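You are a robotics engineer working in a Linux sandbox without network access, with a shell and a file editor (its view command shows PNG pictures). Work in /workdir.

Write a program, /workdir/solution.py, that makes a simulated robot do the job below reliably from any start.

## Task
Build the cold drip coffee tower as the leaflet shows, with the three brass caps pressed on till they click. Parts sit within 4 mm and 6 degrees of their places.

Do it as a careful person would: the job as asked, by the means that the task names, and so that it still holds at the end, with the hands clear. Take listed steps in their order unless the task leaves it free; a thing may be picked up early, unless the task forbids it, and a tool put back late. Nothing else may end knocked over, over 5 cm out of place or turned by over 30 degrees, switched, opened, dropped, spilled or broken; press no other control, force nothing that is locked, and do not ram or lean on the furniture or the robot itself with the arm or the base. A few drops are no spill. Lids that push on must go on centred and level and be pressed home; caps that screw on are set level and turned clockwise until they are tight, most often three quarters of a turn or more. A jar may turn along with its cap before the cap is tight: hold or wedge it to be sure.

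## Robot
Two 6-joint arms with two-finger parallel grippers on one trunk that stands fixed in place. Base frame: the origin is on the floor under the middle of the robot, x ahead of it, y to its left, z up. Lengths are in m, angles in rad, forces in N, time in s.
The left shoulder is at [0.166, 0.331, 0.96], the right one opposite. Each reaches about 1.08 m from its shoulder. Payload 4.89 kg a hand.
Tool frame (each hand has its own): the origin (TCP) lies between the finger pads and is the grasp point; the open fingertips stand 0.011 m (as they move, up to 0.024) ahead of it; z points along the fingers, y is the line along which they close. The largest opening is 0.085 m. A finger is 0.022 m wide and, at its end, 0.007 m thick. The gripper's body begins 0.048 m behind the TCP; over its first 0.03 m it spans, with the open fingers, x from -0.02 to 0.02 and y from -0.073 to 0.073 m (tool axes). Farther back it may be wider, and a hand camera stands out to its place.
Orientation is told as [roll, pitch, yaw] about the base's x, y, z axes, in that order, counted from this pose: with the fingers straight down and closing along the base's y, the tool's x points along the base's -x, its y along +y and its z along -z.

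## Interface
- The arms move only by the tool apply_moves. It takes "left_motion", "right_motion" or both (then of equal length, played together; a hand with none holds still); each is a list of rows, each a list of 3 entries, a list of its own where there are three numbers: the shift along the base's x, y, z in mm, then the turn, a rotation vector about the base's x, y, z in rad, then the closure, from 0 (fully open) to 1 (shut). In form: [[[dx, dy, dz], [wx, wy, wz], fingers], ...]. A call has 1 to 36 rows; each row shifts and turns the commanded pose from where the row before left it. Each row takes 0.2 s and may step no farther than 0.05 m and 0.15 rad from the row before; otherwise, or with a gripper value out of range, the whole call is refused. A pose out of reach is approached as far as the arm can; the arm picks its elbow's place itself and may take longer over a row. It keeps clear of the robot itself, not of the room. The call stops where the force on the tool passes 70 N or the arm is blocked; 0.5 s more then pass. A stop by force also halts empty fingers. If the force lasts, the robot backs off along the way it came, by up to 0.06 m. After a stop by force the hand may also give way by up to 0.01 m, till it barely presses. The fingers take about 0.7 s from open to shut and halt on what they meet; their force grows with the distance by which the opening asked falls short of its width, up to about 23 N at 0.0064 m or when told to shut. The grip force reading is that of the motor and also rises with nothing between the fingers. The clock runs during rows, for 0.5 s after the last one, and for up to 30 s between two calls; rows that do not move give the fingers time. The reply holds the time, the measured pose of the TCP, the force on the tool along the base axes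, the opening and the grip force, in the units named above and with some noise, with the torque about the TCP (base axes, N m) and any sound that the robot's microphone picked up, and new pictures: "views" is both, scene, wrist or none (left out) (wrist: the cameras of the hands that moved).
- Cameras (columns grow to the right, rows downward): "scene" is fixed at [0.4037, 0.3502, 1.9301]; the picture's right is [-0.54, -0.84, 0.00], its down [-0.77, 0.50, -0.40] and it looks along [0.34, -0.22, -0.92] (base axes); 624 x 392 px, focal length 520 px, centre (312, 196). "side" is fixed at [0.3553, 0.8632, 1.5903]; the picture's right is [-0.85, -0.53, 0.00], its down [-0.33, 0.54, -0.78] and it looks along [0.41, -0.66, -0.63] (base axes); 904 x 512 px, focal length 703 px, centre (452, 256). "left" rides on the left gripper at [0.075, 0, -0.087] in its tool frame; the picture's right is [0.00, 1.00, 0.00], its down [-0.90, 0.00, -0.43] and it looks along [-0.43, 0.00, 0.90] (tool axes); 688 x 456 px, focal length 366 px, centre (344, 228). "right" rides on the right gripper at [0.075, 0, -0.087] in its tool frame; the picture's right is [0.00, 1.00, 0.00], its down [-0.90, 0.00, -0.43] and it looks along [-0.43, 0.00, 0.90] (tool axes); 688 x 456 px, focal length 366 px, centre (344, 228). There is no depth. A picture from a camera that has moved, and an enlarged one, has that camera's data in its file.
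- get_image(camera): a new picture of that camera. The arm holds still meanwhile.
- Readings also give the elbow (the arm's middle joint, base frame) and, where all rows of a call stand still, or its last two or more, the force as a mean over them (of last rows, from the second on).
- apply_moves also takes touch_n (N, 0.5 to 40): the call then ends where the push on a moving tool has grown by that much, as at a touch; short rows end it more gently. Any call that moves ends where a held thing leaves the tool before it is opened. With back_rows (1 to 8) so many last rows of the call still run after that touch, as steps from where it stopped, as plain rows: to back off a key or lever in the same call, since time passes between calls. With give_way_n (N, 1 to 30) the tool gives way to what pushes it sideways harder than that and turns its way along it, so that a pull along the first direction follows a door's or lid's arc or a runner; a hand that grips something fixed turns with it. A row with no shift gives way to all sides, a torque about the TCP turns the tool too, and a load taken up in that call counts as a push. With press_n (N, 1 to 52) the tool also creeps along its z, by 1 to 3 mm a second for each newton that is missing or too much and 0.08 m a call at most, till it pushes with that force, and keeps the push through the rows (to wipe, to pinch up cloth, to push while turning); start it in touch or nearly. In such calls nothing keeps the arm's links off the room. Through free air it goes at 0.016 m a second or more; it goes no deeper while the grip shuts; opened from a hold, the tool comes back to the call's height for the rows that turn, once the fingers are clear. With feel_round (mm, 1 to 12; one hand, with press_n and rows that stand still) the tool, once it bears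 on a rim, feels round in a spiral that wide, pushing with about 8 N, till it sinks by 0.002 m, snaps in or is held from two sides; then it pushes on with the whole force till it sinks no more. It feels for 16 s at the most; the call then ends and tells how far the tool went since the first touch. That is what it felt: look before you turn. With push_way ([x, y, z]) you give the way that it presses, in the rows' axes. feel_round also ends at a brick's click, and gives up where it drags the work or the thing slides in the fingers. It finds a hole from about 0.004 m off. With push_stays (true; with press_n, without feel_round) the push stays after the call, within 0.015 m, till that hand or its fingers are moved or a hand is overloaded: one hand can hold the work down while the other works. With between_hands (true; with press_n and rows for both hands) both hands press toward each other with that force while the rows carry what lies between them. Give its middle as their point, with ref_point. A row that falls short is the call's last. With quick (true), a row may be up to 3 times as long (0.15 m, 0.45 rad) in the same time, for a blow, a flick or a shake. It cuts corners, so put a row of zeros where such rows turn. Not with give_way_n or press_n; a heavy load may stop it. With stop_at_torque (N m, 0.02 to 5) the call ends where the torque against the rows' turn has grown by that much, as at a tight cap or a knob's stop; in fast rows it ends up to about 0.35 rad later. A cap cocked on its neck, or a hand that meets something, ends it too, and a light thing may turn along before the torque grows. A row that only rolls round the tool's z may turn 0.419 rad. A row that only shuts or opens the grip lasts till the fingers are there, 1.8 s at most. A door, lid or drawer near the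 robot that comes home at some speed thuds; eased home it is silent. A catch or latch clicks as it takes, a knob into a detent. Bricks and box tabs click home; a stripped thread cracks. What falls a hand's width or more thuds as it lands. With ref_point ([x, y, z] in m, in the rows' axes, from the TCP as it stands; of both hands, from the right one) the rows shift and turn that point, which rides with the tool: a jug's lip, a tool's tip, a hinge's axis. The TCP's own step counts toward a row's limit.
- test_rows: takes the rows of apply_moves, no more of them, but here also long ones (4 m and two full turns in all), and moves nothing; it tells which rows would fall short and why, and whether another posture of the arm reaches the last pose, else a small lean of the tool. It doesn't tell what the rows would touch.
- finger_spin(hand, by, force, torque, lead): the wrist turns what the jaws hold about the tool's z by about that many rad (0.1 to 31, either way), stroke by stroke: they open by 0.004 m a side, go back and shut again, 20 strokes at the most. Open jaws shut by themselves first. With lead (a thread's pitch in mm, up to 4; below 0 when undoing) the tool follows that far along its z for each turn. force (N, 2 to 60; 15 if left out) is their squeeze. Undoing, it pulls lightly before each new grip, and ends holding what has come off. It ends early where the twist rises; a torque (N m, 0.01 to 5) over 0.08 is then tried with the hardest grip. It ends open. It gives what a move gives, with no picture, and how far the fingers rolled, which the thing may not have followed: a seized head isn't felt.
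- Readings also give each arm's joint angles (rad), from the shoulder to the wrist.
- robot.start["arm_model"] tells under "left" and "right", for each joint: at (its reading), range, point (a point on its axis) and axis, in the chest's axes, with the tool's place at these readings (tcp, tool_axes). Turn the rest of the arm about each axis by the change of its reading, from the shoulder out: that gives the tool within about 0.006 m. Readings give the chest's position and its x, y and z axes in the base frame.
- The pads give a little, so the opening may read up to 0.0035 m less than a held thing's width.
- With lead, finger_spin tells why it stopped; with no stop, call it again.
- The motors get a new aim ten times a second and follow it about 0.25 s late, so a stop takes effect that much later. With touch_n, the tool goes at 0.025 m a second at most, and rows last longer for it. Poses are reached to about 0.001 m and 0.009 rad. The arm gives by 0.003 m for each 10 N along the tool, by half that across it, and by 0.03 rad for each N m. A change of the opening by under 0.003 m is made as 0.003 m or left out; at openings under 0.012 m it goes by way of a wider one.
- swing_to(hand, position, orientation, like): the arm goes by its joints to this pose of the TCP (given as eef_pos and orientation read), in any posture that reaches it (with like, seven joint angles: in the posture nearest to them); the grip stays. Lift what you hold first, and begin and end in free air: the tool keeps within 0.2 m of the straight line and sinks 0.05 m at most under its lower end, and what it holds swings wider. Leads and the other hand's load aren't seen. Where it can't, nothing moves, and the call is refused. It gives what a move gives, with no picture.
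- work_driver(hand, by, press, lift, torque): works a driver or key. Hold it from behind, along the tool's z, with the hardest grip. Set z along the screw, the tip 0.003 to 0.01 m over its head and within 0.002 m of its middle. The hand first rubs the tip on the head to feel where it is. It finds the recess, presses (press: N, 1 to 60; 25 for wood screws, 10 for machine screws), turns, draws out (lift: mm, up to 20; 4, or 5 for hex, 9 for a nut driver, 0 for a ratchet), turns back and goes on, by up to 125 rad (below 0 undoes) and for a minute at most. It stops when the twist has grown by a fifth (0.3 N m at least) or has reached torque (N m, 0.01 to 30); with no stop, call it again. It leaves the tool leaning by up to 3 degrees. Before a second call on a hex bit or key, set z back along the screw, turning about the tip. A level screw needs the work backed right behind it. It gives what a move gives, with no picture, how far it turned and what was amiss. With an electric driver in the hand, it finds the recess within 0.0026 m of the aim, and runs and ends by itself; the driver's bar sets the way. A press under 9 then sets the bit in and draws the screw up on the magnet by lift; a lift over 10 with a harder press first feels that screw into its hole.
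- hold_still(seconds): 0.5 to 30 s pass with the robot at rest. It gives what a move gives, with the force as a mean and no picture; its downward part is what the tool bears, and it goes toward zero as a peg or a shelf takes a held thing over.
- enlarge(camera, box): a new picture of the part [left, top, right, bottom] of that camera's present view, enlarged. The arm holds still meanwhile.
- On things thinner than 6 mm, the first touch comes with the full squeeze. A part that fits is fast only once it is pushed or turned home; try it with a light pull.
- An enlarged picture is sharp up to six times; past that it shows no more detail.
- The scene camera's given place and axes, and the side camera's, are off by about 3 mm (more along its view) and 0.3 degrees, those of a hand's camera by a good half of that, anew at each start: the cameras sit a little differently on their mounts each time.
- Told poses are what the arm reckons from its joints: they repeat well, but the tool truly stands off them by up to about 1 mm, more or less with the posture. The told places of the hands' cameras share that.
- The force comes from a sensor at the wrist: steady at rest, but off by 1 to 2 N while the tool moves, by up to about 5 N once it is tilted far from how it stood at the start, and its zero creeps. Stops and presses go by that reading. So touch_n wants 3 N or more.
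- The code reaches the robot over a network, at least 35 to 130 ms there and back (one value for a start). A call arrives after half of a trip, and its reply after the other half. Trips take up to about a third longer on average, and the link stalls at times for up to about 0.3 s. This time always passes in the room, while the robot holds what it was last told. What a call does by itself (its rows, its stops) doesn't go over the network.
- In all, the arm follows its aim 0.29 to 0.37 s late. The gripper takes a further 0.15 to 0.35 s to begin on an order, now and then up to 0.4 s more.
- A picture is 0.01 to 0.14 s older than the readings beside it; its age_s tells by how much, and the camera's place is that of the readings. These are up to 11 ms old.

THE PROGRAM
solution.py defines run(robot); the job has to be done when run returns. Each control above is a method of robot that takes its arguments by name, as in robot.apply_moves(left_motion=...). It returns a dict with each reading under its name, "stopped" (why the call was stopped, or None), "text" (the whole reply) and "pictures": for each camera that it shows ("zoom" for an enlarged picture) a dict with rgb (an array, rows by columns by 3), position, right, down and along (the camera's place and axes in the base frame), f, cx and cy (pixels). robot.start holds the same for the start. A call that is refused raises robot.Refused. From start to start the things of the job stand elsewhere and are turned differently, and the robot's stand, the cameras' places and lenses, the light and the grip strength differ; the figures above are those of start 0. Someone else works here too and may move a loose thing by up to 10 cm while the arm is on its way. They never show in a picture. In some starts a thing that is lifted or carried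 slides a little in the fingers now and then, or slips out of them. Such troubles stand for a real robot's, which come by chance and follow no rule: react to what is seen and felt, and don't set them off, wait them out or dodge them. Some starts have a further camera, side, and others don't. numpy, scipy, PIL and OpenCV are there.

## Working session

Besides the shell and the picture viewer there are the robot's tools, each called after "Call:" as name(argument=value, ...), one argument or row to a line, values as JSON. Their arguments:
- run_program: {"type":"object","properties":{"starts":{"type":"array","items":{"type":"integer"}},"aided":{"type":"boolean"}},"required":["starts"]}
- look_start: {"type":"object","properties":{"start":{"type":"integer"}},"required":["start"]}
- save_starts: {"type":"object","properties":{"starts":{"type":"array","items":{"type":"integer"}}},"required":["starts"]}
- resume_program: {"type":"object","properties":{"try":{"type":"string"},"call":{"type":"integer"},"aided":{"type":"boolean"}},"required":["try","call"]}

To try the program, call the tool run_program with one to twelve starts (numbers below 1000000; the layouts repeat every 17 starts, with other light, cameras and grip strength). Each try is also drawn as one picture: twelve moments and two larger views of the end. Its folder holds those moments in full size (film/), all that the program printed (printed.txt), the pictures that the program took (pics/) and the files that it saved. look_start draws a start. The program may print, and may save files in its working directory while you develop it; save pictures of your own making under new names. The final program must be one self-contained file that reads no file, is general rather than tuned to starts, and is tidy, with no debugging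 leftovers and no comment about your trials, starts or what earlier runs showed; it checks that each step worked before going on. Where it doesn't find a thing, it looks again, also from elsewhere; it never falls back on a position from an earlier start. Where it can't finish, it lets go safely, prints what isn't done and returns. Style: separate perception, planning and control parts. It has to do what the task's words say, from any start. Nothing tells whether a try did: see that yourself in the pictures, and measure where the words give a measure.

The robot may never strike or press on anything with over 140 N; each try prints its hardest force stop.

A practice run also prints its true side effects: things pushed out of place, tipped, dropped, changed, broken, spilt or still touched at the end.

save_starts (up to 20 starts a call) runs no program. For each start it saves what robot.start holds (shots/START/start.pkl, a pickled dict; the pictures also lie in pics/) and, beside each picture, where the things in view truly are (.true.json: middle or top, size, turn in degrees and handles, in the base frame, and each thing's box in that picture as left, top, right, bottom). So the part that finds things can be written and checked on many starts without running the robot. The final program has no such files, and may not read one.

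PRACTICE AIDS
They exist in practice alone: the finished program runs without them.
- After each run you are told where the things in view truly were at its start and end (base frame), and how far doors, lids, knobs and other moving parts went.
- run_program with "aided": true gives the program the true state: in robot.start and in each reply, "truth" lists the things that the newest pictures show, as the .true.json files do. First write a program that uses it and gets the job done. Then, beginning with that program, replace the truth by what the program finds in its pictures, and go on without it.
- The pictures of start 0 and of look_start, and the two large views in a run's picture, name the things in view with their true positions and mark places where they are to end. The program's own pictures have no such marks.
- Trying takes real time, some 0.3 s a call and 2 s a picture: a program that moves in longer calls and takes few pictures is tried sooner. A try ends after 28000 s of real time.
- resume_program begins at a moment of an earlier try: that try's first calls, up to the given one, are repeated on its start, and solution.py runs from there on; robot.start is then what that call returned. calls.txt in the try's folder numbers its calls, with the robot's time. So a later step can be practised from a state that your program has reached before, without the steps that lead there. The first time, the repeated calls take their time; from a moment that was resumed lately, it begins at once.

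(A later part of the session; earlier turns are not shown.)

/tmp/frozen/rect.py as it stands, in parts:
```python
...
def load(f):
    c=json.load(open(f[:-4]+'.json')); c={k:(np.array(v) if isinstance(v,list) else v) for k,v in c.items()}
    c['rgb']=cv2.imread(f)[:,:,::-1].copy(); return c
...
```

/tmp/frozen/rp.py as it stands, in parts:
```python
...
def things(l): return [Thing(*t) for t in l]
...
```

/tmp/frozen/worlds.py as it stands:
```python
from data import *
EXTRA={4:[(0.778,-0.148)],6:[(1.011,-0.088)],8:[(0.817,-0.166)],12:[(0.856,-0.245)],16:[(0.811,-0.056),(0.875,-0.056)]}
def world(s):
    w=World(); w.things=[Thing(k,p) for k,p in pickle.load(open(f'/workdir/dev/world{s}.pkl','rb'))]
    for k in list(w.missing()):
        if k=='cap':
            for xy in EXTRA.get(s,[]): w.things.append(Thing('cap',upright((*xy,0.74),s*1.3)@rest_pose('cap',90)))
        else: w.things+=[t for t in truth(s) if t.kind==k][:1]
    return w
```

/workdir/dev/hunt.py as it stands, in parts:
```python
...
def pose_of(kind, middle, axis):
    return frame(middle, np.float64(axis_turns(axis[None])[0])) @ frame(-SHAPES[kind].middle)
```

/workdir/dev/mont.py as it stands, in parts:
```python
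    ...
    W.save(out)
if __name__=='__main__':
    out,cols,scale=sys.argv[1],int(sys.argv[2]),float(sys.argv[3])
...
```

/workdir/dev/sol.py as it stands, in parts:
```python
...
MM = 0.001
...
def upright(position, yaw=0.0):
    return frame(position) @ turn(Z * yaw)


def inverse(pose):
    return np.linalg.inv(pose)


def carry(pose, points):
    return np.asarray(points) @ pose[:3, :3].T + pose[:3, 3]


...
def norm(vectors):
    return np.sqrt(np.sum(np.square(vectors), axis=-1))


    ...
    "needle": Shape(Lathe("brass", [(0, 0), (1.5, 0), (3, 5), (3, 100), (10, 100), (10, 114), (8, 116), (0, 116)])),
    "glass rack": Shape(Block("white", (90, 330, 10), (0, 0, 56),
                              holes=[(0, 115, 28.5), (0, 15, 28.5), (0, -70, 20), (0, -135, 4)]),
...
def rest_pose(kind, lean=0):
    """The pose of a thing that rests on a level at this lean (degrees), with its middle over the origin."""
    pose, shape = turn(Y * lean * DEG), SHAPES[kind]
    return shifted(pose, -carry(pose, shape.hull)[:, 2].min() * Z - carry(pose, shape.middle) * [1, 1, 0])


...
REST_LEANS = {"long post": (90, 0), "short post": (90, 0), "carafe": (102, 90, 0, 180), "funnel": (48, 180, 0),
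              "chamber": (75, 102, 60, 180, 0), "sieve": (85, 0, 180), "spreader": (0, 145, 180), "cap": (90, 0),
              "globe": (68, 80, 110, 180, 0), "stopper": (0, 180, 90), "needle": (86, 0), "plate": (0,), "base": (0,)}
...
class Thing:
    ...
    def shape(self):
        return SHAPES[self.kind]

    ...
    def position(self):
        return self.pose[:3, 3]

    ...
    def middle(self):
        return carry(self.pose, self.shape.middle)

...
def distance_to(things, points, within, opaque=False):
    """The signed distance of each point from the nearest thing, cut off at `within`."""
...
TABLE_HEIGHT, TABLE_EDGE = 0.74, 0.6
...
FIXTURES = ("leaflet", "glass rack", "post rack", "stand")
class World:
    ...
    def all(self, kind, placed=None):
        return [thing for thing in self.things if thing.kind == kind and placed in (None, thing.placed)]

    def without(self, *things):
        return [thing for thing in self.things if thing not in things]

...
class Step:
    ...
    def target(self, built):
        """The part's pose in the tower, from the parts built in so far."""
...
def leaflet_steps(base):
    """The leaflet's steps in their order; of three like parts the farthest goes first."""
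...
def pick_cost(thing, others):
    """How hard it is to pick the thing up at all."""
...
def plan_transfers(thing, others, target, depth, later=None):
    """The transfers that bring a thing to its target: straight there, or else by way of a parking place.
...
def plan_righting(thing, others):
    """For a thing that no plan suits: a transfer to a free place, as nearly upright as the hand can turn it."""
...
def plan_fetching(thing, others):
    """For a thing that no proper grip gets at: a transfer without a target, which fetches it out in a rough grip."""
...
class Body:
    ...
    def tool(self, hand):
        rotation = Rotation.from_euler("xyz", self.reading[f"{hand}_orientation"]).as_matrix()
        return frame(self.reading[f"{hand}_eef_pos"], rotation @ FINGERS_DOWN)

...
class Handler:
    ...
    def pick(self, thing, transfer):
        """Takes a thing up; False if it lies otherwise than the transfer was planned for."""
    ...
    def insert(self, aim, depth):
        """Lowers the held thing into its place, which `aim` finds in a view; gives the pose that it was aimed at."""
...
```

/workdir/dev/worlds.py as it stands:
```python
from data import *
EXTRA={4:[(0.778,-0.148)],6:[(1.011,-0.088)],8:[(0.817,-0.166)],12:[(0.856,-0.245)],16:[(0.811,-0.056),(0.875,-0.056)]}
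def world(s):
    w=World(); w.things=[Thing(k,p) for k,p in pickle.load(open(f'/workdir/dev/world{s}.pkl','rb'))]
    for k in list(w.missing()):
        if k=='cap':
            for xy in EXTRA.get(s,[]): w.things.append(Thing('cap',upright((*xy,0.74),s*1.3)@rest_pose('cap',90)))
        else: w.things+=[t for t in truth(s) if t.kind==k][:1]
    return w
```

```bash
cd /workdir; cat > /tmp/r4.py <<'EOF'
import sys,time; sys.path.insert(0,'/workdir/dev')
from worlds import *
np.set_printoptions(precision=2,suppress=True,linewidth=170)
def stage(s,name):
    w=world(s); built={'base':w.all('base')[0]}
    for st in leaflet_steps(built['base']):
        T=st.target(built); c=sorted(w.all(st.kind,False),key=lambda t:t.position[0])
        if not c: continue
        th=c[0]
        if st.name.startswith(name): return w,th,T,st
        th.pose=T; th.placed=True; built[st.name]=th
if __name__=='__main__':
  name=sys.argv[1]; rng=np.random.default_rng(int(sys.argv[3])); n=0; out=[]
  for k in range(int(sys.argv[2])):
    s=int(rng.integers(17)); w,th,T,st=stage(s,name); O=w.without(th); home=th.middle.copy()
    while True:
        p=home+rng.random()*(T[:3,3]-home); p=np.r_[p[:2]+rng.normal(0,1,2)*rng.choice([.04,.1]),TABLE_HEIGHT]
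        lean=REST_LEANS[th.kind][0] if rng.random()<.7 else rng.choice(REST_LEANS[th.kind])
        th.pose=upright(p,rng.uniform(0,6.28))@rest_pose(th.kind,lean)
        room=distance_to(O,carry(th.pose,th.shape.skin),.1).min()
        if 0.62<p[0]<1.12 and room>0: break
    if room>0.045: print(s,'open'); continue
    t0=time.time(); pl=plan_transfers(th,O,T,st.depth*MM); res='plan%d %.0f'%(len(pl),sum(x.cost for x in pl)) if pl else None
    if not pl:
        t=plan_righting(th,O); res=t and 'right %.0f'%t.cost
        if not t:
            t=plan_fetching(th,O); res='fetch %.0f'%t.cost if t else 'FAIL'
            pickle.dump(dict(kind=th.kind,pose=th.pose,others=[(t.kind,t.pose) for t in O],target=T,depth=st.depth*MM),open(f'/tmp/nw/{th.kind.replace(" ","")}_{sys.argv[3]}_{k}.pkl','wb'))
    rack=w.all('glass rack')[0]; base=w.all('base')[0]
    print(s,res,k,th.middle[:2],'lean',lean,'rack',((th.middle-rack.middle)[:2]/MM).round(),'base',((th.middle-base.middle)[:2]/MM).round(),'room %.0f'%(room/MM),'%.0fs'%(time.time()-t0),flush=True)
EOF
mkdir -p /tmp/nw; export OMP_NUM_THREADS=1; (timeout 550 python /tmp/r4.py cap 150 1 > /tmp/r4_cap.txt &  timeout 550 python /tmp/r4.py stopper 120 2 > /tmp/r4_st.txt; wait); for f in /tmp/r4_cap.txt /tmp/r4_st.txt; do awk '{print $2}' $f | sort | uniq -c | tr '\n' ' '; echo; grep -E "FAIL|fetch|right" $f; done
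```

```text
      8 FAIL       1 fetch      24 open      23 plan1      16 plan2 
8 FAIL 0 [ 0.95 -0.08] lean 90 rack [ -0. 206.] base [  93. -131.] room 22 41s
16 fetch 13 39 [ 0.95 -0.1 ] lean 90 rack [ -5. 128.] base [  87. -197.] room 13 27s
16 FAIL 40 [1.   0.02] lean 90 rack [ 45. 251.] base [136. -74.] room 13 29s
0 FAIL 42 [1.08 0.06] lean 90 rack [126. 338.] base [235.  -0.] room 7 4s
14 FAIL 57 [ 1.   -0.04] lean 0 rack [ 50. 240.] base [132. -84.] room 22 20s
15 FAIL 59 [ 0.97 -0.08] lean 90 rack [ 20. 202.] base [  46. -132.] room 19 30s
15 FAIL 61 [ 1.   -0.15] lean 90 rack [ 50. 127.] base [  76. -207.] room 16 16s
14 FAIL 65 [1.   0.01] lean 0 rack [ 48. 290.] base [130. -35.] room 23 34s
14 FAIL 66 [ 0.97 -0.03] lean 90 rack [ 20. 252.] base [103. -73.] room 7 31s
      5 FAIL      67 open      44 plan1       2 plan2       2 right 
13 FAIL 6 [ 0.95 -0.22] lean 180 rack [ -3. 115.] base [ 152. -196.] room 12 6s
16 FAIL 25 [ 1.   -0.28] lean 0 rack [ 50. -50.] base [ 141. -376.] room 14 5s
16 right 5 44 [ 0.87 -0.05] lean 90 rack [-81. 186.] base [  11. -139.] room 13 34s
13 FAIL 52 [ 0.98 -0.24] lean 0 rack [30. 96.] base [ 185. -214.] room 15 6s
16 FAIL 77 [ 1.07 -0.17] lean 0 rack [115.  60.] base [ 206. -266.] room 4 2s
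10 right 6 78 [ 0.67 -0.  ] lean 180 rack [-283.  278.] base [-165.  -21.] room 38 11s
13 FAIL 79 [ 0.97 -0.33] lean 0 rack [20.  3.] base [ 174. -307.] room 23 6s
```

```bash
cd /workdir; cat > /tmp/r5.py <<'EOF'
import sys,time; sys.path.insert(0,'/workdir/dev')
from rp import *
np.set_printoptions(precision=2,suppress=True,linewidth=170)
for f in sys.argv[1:]:
    r=pickle.load(open(f,'rb')); th=Thing(r['kind'],r['pose']); O=things(r['others']); t0=time.time()
    base=[o for o in O if o.kind=='base'][0]
    O=[o for o in O if o.kind in FIXTURES or norm((o.middle-base.middle)[:2])<.1]
    c=pick_cost(th,O); t=plan_fetching(th,O); rack=[o for o in O if o.kind=='glass rack'][0]
    print(f[5:],th.kind,th.middle,'in rack',carry(inverse(rack.pose),th.middle)/MM,'%.0fs'%(time.time()-t0),'pick %.1f'%c,t and (t.arm,round(t.cost,1),round(t.grip.cost,1),t.grip.width,t.pick.opening,t.pick.tool[:3,2],t.pick.loaded_way),flush=True)
EOF
export OMP_NUM_THREADS=1; python /tmp/r5.py runs/025*/noway*.pkl runs/026_start3[025]/noway*.pkl > /tmp/o1.txt & python /tmp/r5.py /tmp/nw/*.pkl > /tmp/o2.txt; wait; cat /tmp/o1.txt /tmp/o2.txt | sed 's/np.float64//g'
```

```text
025_start4/noway475.pkl globe [ 1.02 -0.08  0.78] in rack [ 70.56 199.13  41.32] 2s pick inf None
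026_start30/noway094.pkl funnel [ 0.9  -0.32  0.76] in rack [-47.86  11.    15.88] 1s pick 1.7 (Arm(hand='right', flipped=False), (0.9), (0.0), (0.06), (0.08199999999999999), array([ 0.67,  0.  , -0.74]), array([-0.03, -0.  ,  0.01]))
026_start30/noway414.pkl cap [ 1.05 -0.25  0.78] in rack [94.77 76.29 42.63] 5s pick inf None
026_start32/noway085.pkl funnel [ 0.99 -0.18  0.76] in rack [38.11 95.77 16.47] 4s pick inf None
026_start32/noway179.pkl chamber [ 1.02 -0.09  0.77] in rack [ 69.06 187.18  31.24] 1s pick 5.0 (Arm(hand='right', flipped=False), (2.6), (0.7), (0.08), 0.0852, array([ 0.44,  0.37, -0.82]), array([0.  , 0.  , 0.07]))
026_start35/noway060.pkl funnel [ 0.97 -0.2   0.76] in rack [ 17.39 -18.96  16.97] 3s pick inf None
nw/cap_1_0.pkl cap [ 0.95 -0.08  0.75] in rack [ -0.43 205.56   9.47] 20s pick 13.7 (Arm(hand='right', flipped=False), (5.3), (2.2), (0.032), (0.054), array([ 0.06,  0.35, -0.93]), array([0.  , 0.  , 0.04]))
nw/cap_1_39.pkl cap [ 0.95 -0.1   0.75] in rack [ -4.42 128.19  11.05] 11s pick inf (Arm(hand='right', flipped=True), (12.6), (4.3), (0.02), (0.032), array([ 0.88,  0.15, -0.45]), array([-0.03, -0.01,  0.01]))
nw/cap_1_40.pkl cap [1.   0.02 0.75] in rack [ 45.21 251.11  11.05] 13s pick 13.6 (Arm(hand='right', flipped=False), (6.6), (3.8), (0.016), (0.038), array([ 0.29,  0.5 , -0.82]), array([0.  , 0.  , 0.04]))
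nw/cap_1_42.pkl cap [1.08 0.06 0.75] in rack [125.7  338.28  11.  ] 2s pick inf None
nw/cap_1_57.pkl cap [ 1.   -0.04  0.75] in rack [ 49.52 240.53  13.85] 1s pick 3.8 (Arm(hand='right', flipped=False), (4.8), (3.1), (0.02), (0.041999999999999996), array([ 0.37,  0.44, -0.82]), array([0.  , 0.  , 0.03]))
nw/cap_1_59.pkl cap [ 0.97 -0.08  0.75] in rack [ 20.3 202.2  11.3] 3s pick 4.7 (Arm(hand='right', flipped=False), (5.7), (2.2), (0.02), (0.032), array([ 0.12,  0.34, -0.93]), array([0.  , 0.  , 0.04]))
nw/cap_1_61.pkl cap [ 1.   -0.15  0.75] in rack [ 50.03 127.33  11.3 ] 7s pick inf None
nw/cap_1_65.pkl cap [1.   0.01 0.75] in rack [ 47.49 289.54  13.85] 3s pick 6.5 (Arm(hand='right', flipped=False), (5.2), (1.2), (0.024), (0.036000000000000004), array([ 0.38,  0.65, -0.66]), array([-0.  , -0.01,  0.  ]))
nw/cap_1_66.pkl cap [ 0.97 -0.03  0.75] in rack [ 20.27 251.75  10.85] 15s pick inf None
nw/stopper_2_25.pkl stopper [ 1.   -0.28  0.75] in rack [ 49.99 -50.32   9.55] 3s pick inf None
nw/stopper_2_52.pkl stopper [ 0.98 -0.24  0.75] in rack [29.96 95.8  10.01] 3s pick inf None
nw/stopper_2_6.pkl stopper [ 0.95 -0.22  0.75] in rack [ -2.83 114.59  10.01] 3s pick inf None
nw/stopper_2_77.pkl stopper [ 1.07 -0.17  0.75] in rack [114.83  59.56   9.55] 2s pick inf None
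nw/stopper_2_79.pkl stopper [ 0.97 -0.33  0.75] in rack [19.58  2.7  10.01] 4s pick inf None
```

```bash
cd /workdir; wc -l src/*.py
```

```text
   103 src/a_geometry.py
   375 src/b_shapes.py
   137 src/c_robot_model.py
   291 src/d_perception.py
   348 src/e_finding.py
   334 src/e_hunting.py
   538 src/f_planning.py
   169 src/g_control.py
   465 src/h_job.py
  2760 total
```

```bash
cd /workdir; cat src/h_job.py
```

```text
def pointing_down(x, y, z, tilt=0.0):
    return frame((x, y, z)) @ turn(-Y * tilt) @ frame(rotation=FINGERS_DOWN)


WAITING = {"left": pointing_down(0.45, 0.6, 1.1), "right": pointing_down(0.45, -0.6, 1.1)}
OVERVIEWS = [{"left": pointing_down(0.7, 0.46, 1.08), "right": pointing_down(0.7, -0.42, 1.08)},
             {"left": pointing_down(0.72, 0.2, 1.08), "right": pointing_down(0.72, -0.16, 1.08)},
             {"left": pointing_down(0.85, 0.22, 1.08, 0.15), "right": pointing_down(0.87, -0.4, 1.06, 0.15)},
             {"left": pointing_down(0.6, 0.36, 1.02, 0.5), "right": pointing_down(0.62, -0.26, 1.0, 0.55)}]


class Pilot:
    """Leads the arms through free air, round all that is known."""

    def __init__(self, body, world):
        self.body, self.world = body, world

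    def withdraw(self, hand):
        if apart(self.body.tool(hand), WAITING[hand]) > 20 * MM:
            self.travel(Arm(hand), Arm(hand).joints(WAITING[hand][None])[0], self.body.opening(hand))

    def reach(self, arm, tool, opening, load=None):
        """Brings a hand to a pose, with the other arm out of its way."""
        self.withdraw(HANDS[arm.hand == HANDS[0]])
        self.travel(arm, arm.joints(tool[None])[0], opening, load)

    def travel(self, arm, joints, opening, load=None):
        present = self.body.arm(arm.hand)
        if present != arm:
            self.travel(present, present.threshold, self.body.opening(arm.hand))
            self.body.swing(arm)
        if load:
            skin = carry(inverse(load.hold), load.thing.shape.skin)
            router = Router(arm, self.world.without(load.thing), opening, skin)
        else:
            router = Router(arm, self.world.things + self.world.lost, opening)
            self.body.set_fingers(arm.hand, opening)
        corners = router.route(self.body.joints(arm.hand), joints)
        if corners is None:
            raise NoWay(f"no free way for the {arm.hand} hand")
        self.body.travel(arm, corners, 0.5 if load else 1.0)

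    def look_at(self, points, distances=(0.26, 0.32), arms=ARMS, former_eyes=()):
        """A view of the points from wherever they show best; None if they can't be seen."""
        for arm, joints in plan_looks(self.world, points, distances, arms, former_eyes)[:4]:
            try:
                self.reach(arm, arm.poses(joints[None])[0], FULL_OPENING)
            except NoWay:
                continue
            return self.body.look(arm.hand)[0]
        return None


# ============================================================================
# The job
# ============================================================================

class Scout:
    """Keeps the world model true: finds the things, and checks that they are where they are thought to be."""

    MOST_LOOKS = 40

    def __init__(self, pilot):
        self.pilot, self.body, self.world = pilot, pilot.body, pilot.world

    def survey(self):
        """Calibrates the cameras and finds the whole kit."""
        body, shots = self.body, {hand: [] for hand in HANDS}
        for hand in HANDS if self.world.things else ():
            self.pilot.withdraw(hand)
        for poses in [WAITING] + OVERVIEWS:
            body.go({hand: straight(body.tool(hand), poses[hand]) for hand in HANDS})
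            if poses is WAITING:
                overview = body.overlook()
            for hand in HANDS:
                shots[hand].append(body.look(hand))
        views = []
        for hand in HANDS:
            body.mounts[hand] = calibrate_mount([view for view, _ in shots[hand][:3]])
            own = [view.taken_from(tool @ body.mounts[hand], view.blockers) for view, tool in shots[hand][1:]]
            body.greys[hand] = table_grey(own, TABLE_HEIGHT)
            for view in own:
                view.grey = body.greys[hand]
            views += own
        overview.grey = body.greys["scene"] = table_grey([overview], TABLE_HEIGHT)
        self.find_kit(views, [overview])

    def look_at_thing(self, thing, former_eyes=()):
        distances = np.array([0.15, 0.2, 0.28]) + thing.shape.radius
        return self.pilot.look_at(all_points([thing]), distances, former_eyes=former_eyes)

    def find_kit(self, views, far_views):
        """Looks into the views, then at doubtful sightings and at unseen places, till nothing is missing."""
        world, hopes, checked = self.world, Hopes(Terrain([])), []
        for _ in range(self.MOST_LOOKS):
            finder = Finder(world, views, far_views, checked)
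            doubtful = [sighting.thing for kind in world.missing() for sighting in finder.find(kind)]
            if not world.missing():
                return
            unchecked = [thing for thing in doubtful if not finder.was_checked(thing)]
            if unchecked:
                checked.append(unchecked[0].middle)
                view = self.look_at_thing(unchecked[0])
            else:
                view = self.pilot.look_at(hopes.next_places(views, world.things))
            views += [view] * bool(view)
        raise Hopeless(f"not found: {', '.join(world.missing())}")

    def recover(self, lost):
        """Looks at unseen places and at whatever might be the lost thing, till it is found."""
        known = [thing for thing in self.world.things if not (lost.kind == "base" and thing.placed)]
        hunt, views = Hunt(lost.kind, known), []
        hopes = Hopes(hunt.terrain, [lost])
        for count in range(self.MOST_LOOKS):
            suspect = hunt.suspect(max(1.5 - 0.1 * count, 0.9))
            view = self.look_at_thing(*suspect) if suspect else self.pilot.look_at(hopes.next_places(views, known))
            if view:
                views.append(view)
                hunt.add(view)
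                found = hunt.catch()
                if found:
                    self.world.lost.remove(lost)
                    self.world.things.append(found)
                    return
        raise Hopeless(f"the {lost.kind} is nowhere to be seen")

    def verify(self, thing, view=None):
        """Refines a thing's pose from the view or from a look of its own, and gives it up as lost if it isn't there."""
        for look in (lambda: view, lambda: self.look_at_thing(thing)):
            view = look()
            if view:
                fit = EdgeFitter([thing], [view], self.world.without(thing)).fit(resting(thing, 1.5))
                if fit.support > 0.3 and fit.seen > 12:
                    thing.pose = fit.motion @ thing.pose
                    return
        if view and fit.seen > 12:
            self.world.lose(thing)
            raise Trouble(f"the {thing.kind} isn't in its place")


class Handler:
    """Picks things up and puts them down."""

    # Where a part that doesn't go in is tried next (mm): along the camera's view, which tells least, and across it.
    PROBES = [(0, 0), (0, 0), (3, 0), (-3, 0), (0, 3), (0, -3), (6, 0), (-6, 0), (4, 4), (-4, -4), (4, -4), (-4, 4)]

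    def __init__(self, scout):
        self.scout, self.pilot, self.body, self.world = scout, scout.pilot, scout.body, scout.world
        self.load, self.replans = None, 0

    # --- Picking up

    def pick(self, thing, transfer):
        """Takes a thing up; False if it lies otherwise than the transfer was planned for."""
        access, hand, planned = transfer.pick, transfer.arm.hand, thing.pose
        start, others = shifted(access.tool, access.empty_way), self.world.without(thing)
        hidden = access.leeway and in_sight((start @ CAMERA_MOUNT)[:3, 3], all_points([thing]), others).mean() < 0.35
        view = self.scout.look_at_thing(thing) if hidden else None
        self.pilot.reach(transfer.arm, start, access.opening)
        sighting = confirm(thing, [view or self.body.look(hand)[0]], others)
        if sighting.merit < 0.5 and sighting.support < 0.55:
            self.world.lose(thing)
            raise Trouble(f"the {thing.kind} isn't where it was")
        shift, thing.pose = sighting.thing.middle - thing.middle, sighting.thing.pose
        turned, fussy = norm(turn_between(planned, thing.pose)) / DEG, self.replans < 2
        if norm(shift) > (1.5 if access.leeway and fussy else 5) * MM or turned > (8 if fussy else 22):
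            self.replans += 1
            return False
        self.replans = 0
        tool = thing.pose @ inverse(planned) @ access.tool if turned < 8 else shifted(access.tool, shift)
        self.body.move(hand, shifted(tool, 0.8 * access.empty_way))
        try:
            self.body.feel_along(hand, tool, 18 if access.leeway else 7)
            self.grasp(thing, transfer, sighting.support)
        except Trouble:
            self.let_go(hand, access.opening, shifted(tool, access.empty_way))
            self.world.lose(thing)
            raise
        lifted = shifted(thing.pose, access.loaded_way)
        self.body.move(hand, lifted @ self.load.hold, 0.35)
        self.inspect_load()
        if lifted[2, 3] - thing.position[2] > 3 * MM:
            self.body.move(hand, shifted(self.body.tool(hand), Z * (lifted[2, 3] - thing.position[2])), 0.35)
        return True

    def grasp(self, thing, transfer, support):
        """Shuts the fingers on a thing whose edges have shown with this support."""
        hand, meant = transfer.arm.hand, transfer.pick.meant
        view, tool = self.body.look(hand)
        fit = EdgeFitter([thing], [view], self.world.without(thing)).fit(resting(thing, 1.2))
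        if fit.seen > 12 and fit.support < 0.45 * support:
            raise Trouble(f"the {thing.kind} isn't between the fingers")
        self.body.set_fingers(hand, 0)
        if abs(self.body.opening(hand) - transfer.grip.width + 1 * MM) > 4 * MM:
            raise Trouble(f"the fingers didn't shut on the {thing.kind} as they should")
        # The pads square the thing up; only its offsets within their plane remain.
        seen, contact = inverse(tool) @ fit.motion @ thing.pose, Z * 10 * MM
        twist = np.r_[carry(seen @ inverse(meant), contact) - contact, turn_between(meant, seen)] * [1, 0, 1, 0, 1, 0]
        hold = inverse(twisted(meant, twist, contact))
        illusion = fit_illusion(thing.moved(fit.motion), view, self.world.without(thing))
        thing.pose = tool @ inverse(hold)
        self.load = Load(thing, transfer.arm, transfer.grip, hold, illusion.support, illusion.motion[:3, 3] @ tool[:3, :3])

    def holds(self):
        return self.body.opening(self.load.arm.hand) > 2.5 * MM and not self.body.slipped

    def inspect_load(self):
        """Measures how the thing sits in the hand; gives the view and the tool's pose in the thing's frame."""
        load, thing = self.load, self.load.thing
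        view, tool = self.body.look(load.arm.hand)
        if not self.holds():
            raise Trouble(f"the {thing.kind} slipped out of the hand")
        illusion = tool[:3, :3] @ load.illusion
        thing.pose = shifted(tool @ inverse(load.hold), illusion)
        opening = self.body.opening(load.arm.hand)
        fit, slid = fit_in_hand(thing, tool, opening, view, self.world.without(thing), load.support)
        thing.pose = shifted(fit.motion @ thing.pose, -illusion)
        load.in_doubt = fit.support < (0.3 if abs(opening - load.grip.width) < 5 * MM else 0.6) * load.support
        if load.in_doubt:
            raise Trouble(f"it doesn't show how the {thing.kind} sits in the hand")
        hold = inverse(thing.pose) @ tool
        if slid:
            if apart(hold, load.hold) > 2 * MM or norm(turn_between(hold, load.hold)) > 2 * DEG:
                load.grip = Grip(hold, opening + 0.5 * MM)
            load.hold, load.support = hold, fit.support
        return view, hold

    # --- Putting down

    def let_go(self, hand, opening, clear):
        self.body.set_fingers(hand, opening)
        self.body.move(hand, clear, 0.4)

    def aligned(self, target, hold):
        """The tool's pose, turned no more than needed, that brings the held thing to the target."""
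        if self.load.thing.kind != "plate":
            off = inverse(target) @ self.body.tool(self.load.arm.hand) @ inverse(hold)
            target = target @ turn(Z * np.arctan2(off[1, 0] - off[0, 1], off[0, 0] + off[1, 1]))
        return target @ hold

    def lower(self, tool, depth, force=5):
        """Lowers the hand to the tool's pose till it touches; tells how far above that pose it stopped."""
        hand = self.load.arm.hand
        heights = [self.body.tool(hand)[2, 3] - tool[2, 3]]
        while heights[-1] > -7 * MM:
            delicate = heights[-1] < 7 * MM or heights[-1] > depth - 6 * MM
            heights.append(heights[-1] - (1.3 if delicate else 4) * MM)
        self.body.follow({hand: [shifted(tool, Z * height) for height in heights]}, touch_n=force)
        if not self.holds():
            raise Trouble(f"the {self.load.thing.kind} slipped out of the hand")
        return self.body.tool(hand)[2, 3] - tool[2, 3]

    def insert(self, aim, depth):
        """Lowers the held thing into its place, which `aim` finds in a view; gives the pose that it was aimed at."""
        hand = self.load.arm.hand
        for along, across in np.array(self.PROBES) * MM:
            for _ in range(3):
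                view, hold = self.inspect_load()
                target = aim(view)
                tool = self.aligned(target, hold)
                tool = shifted(tool, along * unit(np.cross(tool[:3, 1], Z)) + across * tool[:3, 1])
                way = shifted(tool, Z * (depth + 6 * MM))
                far = norm((way - self.body.tool(hand))[:2, 3]) > 7 * MM or norm(turn_between(way, self.body.tool(hand))) > 5 * DEG
                self.body.move(hand, shifted(way, Z * 6 * MM * far), 0.3)
                if not far:
                    break
            height = self.lower(tool, depth)
            if 2.5 * MM < height < depth - 6 * MM:
                height = self.lower(tool, depth, 10)
            if height < max(4 * MM, depth - 8 * MM):
                return tool @ inverse(hold)
            self.body.move(hand, shifted(self.body.tool(hand), Z * (depth + 10 * MM - height)), 0.3)
        raise Trouble(f"the {self.load.thing.kind} doesn't go in")

    def press_home(self):
        """Presses the held cap down, ever harder, till it is heard to click; tells whether it was."""
        for force in (18, 26, 34, 40):
            if not self.body.clicked:
                self.body.press_down(self.load.arm.hand, force)
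        return self.body.clicked

    def seat(self, target, depth, aim=None):
        """Takes the held thing into its place; gives the hand's access and the thing's pose there."""
        load, thing = self.load, self.load.thing
        access = plan_putting(load, target, depth, self.world.without(thing))
        if not access:
            raise Trouble(f"the {thing.kind} can't be put there as it is held")
        self.pilot.reach(load.arm, shifted(access.tool, access.loaded_way), load.grip.width, load)
        self.body.sounds.clear()
        return access, self.insert(aim or (lambda view: target), depth)

    def leave(self, access, pose):
        """Lets the seated thing go, and checks that it stays."""
        thing, hand = self.load.thing, self.load.arm.hand
        thing.pose, self.load = pose, None
        self.let_go(hand, access.opening, shifted(self.body.tool(hand), access.empty_way))
        self.scout.verify(thing, self.body.look(hand)[0])

    def put(self, target, depth):
        self.leave(*self.seat(target, depth))

    def empty_hand(self):
        """Puts a thing that is still held aside, or gives one up as lost that has fallen."""
        load, thing, hand = self.load, self.load.thing, self.load.arm.hand
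        others = self.world.without(thing)
        self.body.stand(hand, 4)
        if self.holds():
            tipped = (table_places(thing.kind, lean, others) for lean in (0, 90, 55))
            for pose, depth in itertools.chain(parking_places(thing.kind, others), *tipped):
                if not load.in_doubt and plan_putting(load, pose, depth, others):
                    return self.put(pose, depth)
            self.set_down_anyhow()
        tool = self.body.tool(hand)
        opening, way = plan_leaving(load, tool, others)
        thing.pose, self.load = tool @ inverse(load.hold), None
        self.world.lose(thing)
        self.let_go(hand, opening, shifted(tool, way))

    def set_down_anyhow(self):
        """Lowers the held thing onto a free place till it or the hand touches."""
        load, hand = self.load, self.load.arm.hand
        for low in plan_setting_down(load, self.body.tool(hand), self.world.without(load.thing))[:4]:
            try:
                self.pilot.reach(load.arm, shifted(low, 0.07 * Z), load.grip.width, load)
            except NoWay:
                continue
            self.body.follow({hand: straight(self.body.tool(hand), shifted(low, -0.04 * Z), 0.12)}, touch_n=5)
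            return


class Job:
    """Follows the leaflet, and takes stock after whatever goes wrong."""

    MOST_ATTEMPTS = 18

    def __init__(self, robot):
        self.body, self.world = Body(robot), World()
        self.pilot = Pilot(self.body, self.world)
        self.scout = Scout(self.pilot)
        self.handler = Handler(self.scout)
        self.built, self.steps, self.clicked = {}, leaflet_steps(Thing("base", np.eye(4))), set()

    def aim(self, step, view):
        """The step's target as a view of the hand shows it."""
        whole, bearers = fit_bearers(step, self.built, view, self.world.things)
        if whole.seen > 40 and whole.support < 0.15:
            raise Trouble("the tower isn't where it was")
        return step.target(bearers)

    def check_storey(self, arms=ARMS):
        """Looks at the parts that have been built in since the last plate."""
        parts = list(itertools.takewhile(lambda part: part.kind not in ("plate", "base"), reversed(self.built.values())))
        tops = np.vstack([carry(part.pose, circle(5 * MM, part.shape.high[2], 4)) for part in parts])
        view = self.pilot.look_at(tops, (0.24, 0.3), arms)
        for part in parts:
            self.scout.verify(part, view)

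    def sits(self, step, thing, target):
        """Whether a part that was given up as lost is in its place after all."""
        if step.kind == "cap":
            return step in self.clicked and apart(thing.pose, target) < 10 * MM
        askew = norm(turn_between(thing.pose, target)) if step.kind == "plate" else lean_of(thing.pose)
        return apart(thing.pose, target) < 3 * MM and askew < 2.5 * DEG

    def fit_part(self, step):
        """Brings a part one transfer nearer to its place in the tower."""
        target, depth = step.target(self.built), step.depth * MM
        thing = min(self.world.all(step.kind, placed=False),
                    key=lambda each: (apart(each.pose, target) > 40 * MM, each.middle[0]))
        if self.sits(step, thing, target):
            thing.placed, self.built[step.name] = True, thing
            return
        plan = plan_transfers(thing, self.world.without(thing), target, depth)
        transfer = plan[0] if plan else plan_righting(thing, self.world.without(thing))
        if not transfer:
            self.world.lose(thing)
            raise Trouble(f"no way to get at the {step.kind}")
        if len(plan) == 1 and step.kind == "plate":
            self.check_storey([transfer.arm])
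            target = step.target(self.built)
        if not self.handler.pick(thing, transfer):
            return
        if len(plan) != 1:
            self.handler.put(transfer.target, transfer.depth)
            return
        access, pose = self.handler.seat(target, depth, partial(self.aim, step))
        if step.kind == "cap" and self.handler.press_home():
            self.clicked.add(step)
        thing.placed, self.built[step.name] = True, thing
        self.handler.leave(access, pose)

    def clear_the_way(self):
        """Parks the parts that would be hard to get at once the tower has grown."""
        built, loose = dict(self.built), [thing for thing in self.world.things if not thing.placed]
        for step in self.steps_left():
            target = step.target(built)
            thing = min((each for each in loose if each.kind == step.kind), key=lambda each: each.middle[0])
            loose.remove(thing)
            later = loose + list(built.values())
            if norm((thing.middle - built["base"].middle)[:2]) < 0.3 and step.kind != "plate":
                cost = pick_cost(thing, later)
                if cost > GOOD_TRANSFER - 1 and pick_cost(thing, self.world.without(thing)) < cost - 1:
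                    for _ in range(3):
                        plan = plan_transfers(thing, self.world.without(thing), target, step.depth * MM, later)
                        if plan and self.handler.pick(thing, plan[0]):
                            self.handler.put(plan[0].target, plan[0].depth)
                            break
            built[step.name] = Thing(step.kind, target)

    def steps_left(self):
        return [step for step in self.steps if step.name not in self.built]

    def take_stock(self):
        """Empties the hand, finds what is missing, and strikes what has left the tower off the list."""
        if self.handler.load:
            self.handler.empty_hand()
            for base in self.world.all("base"):
                self.scout.verify(base)
        while self.world.lost:
            self.scout.recover(self.world.lost[-1])
        if self.world.missing():
            self.scout.survey()
        base, former = self.world.all("base")[0], self.built.get("base")
        self.built = {name: part for name, part in self.built.items() if part in self.world.things}
        if base is not former:
            for part in self.built.values():
                part.pose = base.pose @ inverse(former.pose) @ part.pose
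            base.placed, self.built, self.steps = True, {"base": base, **self.built}, leaflet_steps(base)

    def build(self):
        attempts = Counter()
        while attempts[len(self.built)] < self.MOST_ATTEMPTS:
            attempts[len(self.built)] += 1
            try:
                self.take_stock()
                if not self.steps_left():
                    return self.check_storey()
                if self.steps_left()[0] is self.steps[2]:
                    self.clear_the_way()
                self.fit_part(self.steps_left()[0])
            except Trouble as trouble:
                print(f"Setback: {trouble}")
        raise Hopeless("too many setbacks")

    def finish(self):
        """Puts down what is still held, and takes the hands clear."""
        for action in [self.handler.empty_hand] * bool(self.handler.load) + [partial(self.pilot.withdraw, hand) for hand in HANDS]:
            try:
                action()
            except Trouble as trouble:
                print(f"Setback: {trouble}")


def run(robot):
    job = Job(robot)
    try:
        job.build()
    except Hopeless as reason:
        print(f"Giving up: {reason}.  Not done: {', '.join(step.name for step in job.steps_left()) or 'the check'}.")
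    for step in job.steps:
        if step.kind == "cap" and step.name in job.built and step not in job.clicked:
            print(f"Not sure to be done: {step.name} wasn't heard to click.")
    job.finish()
```

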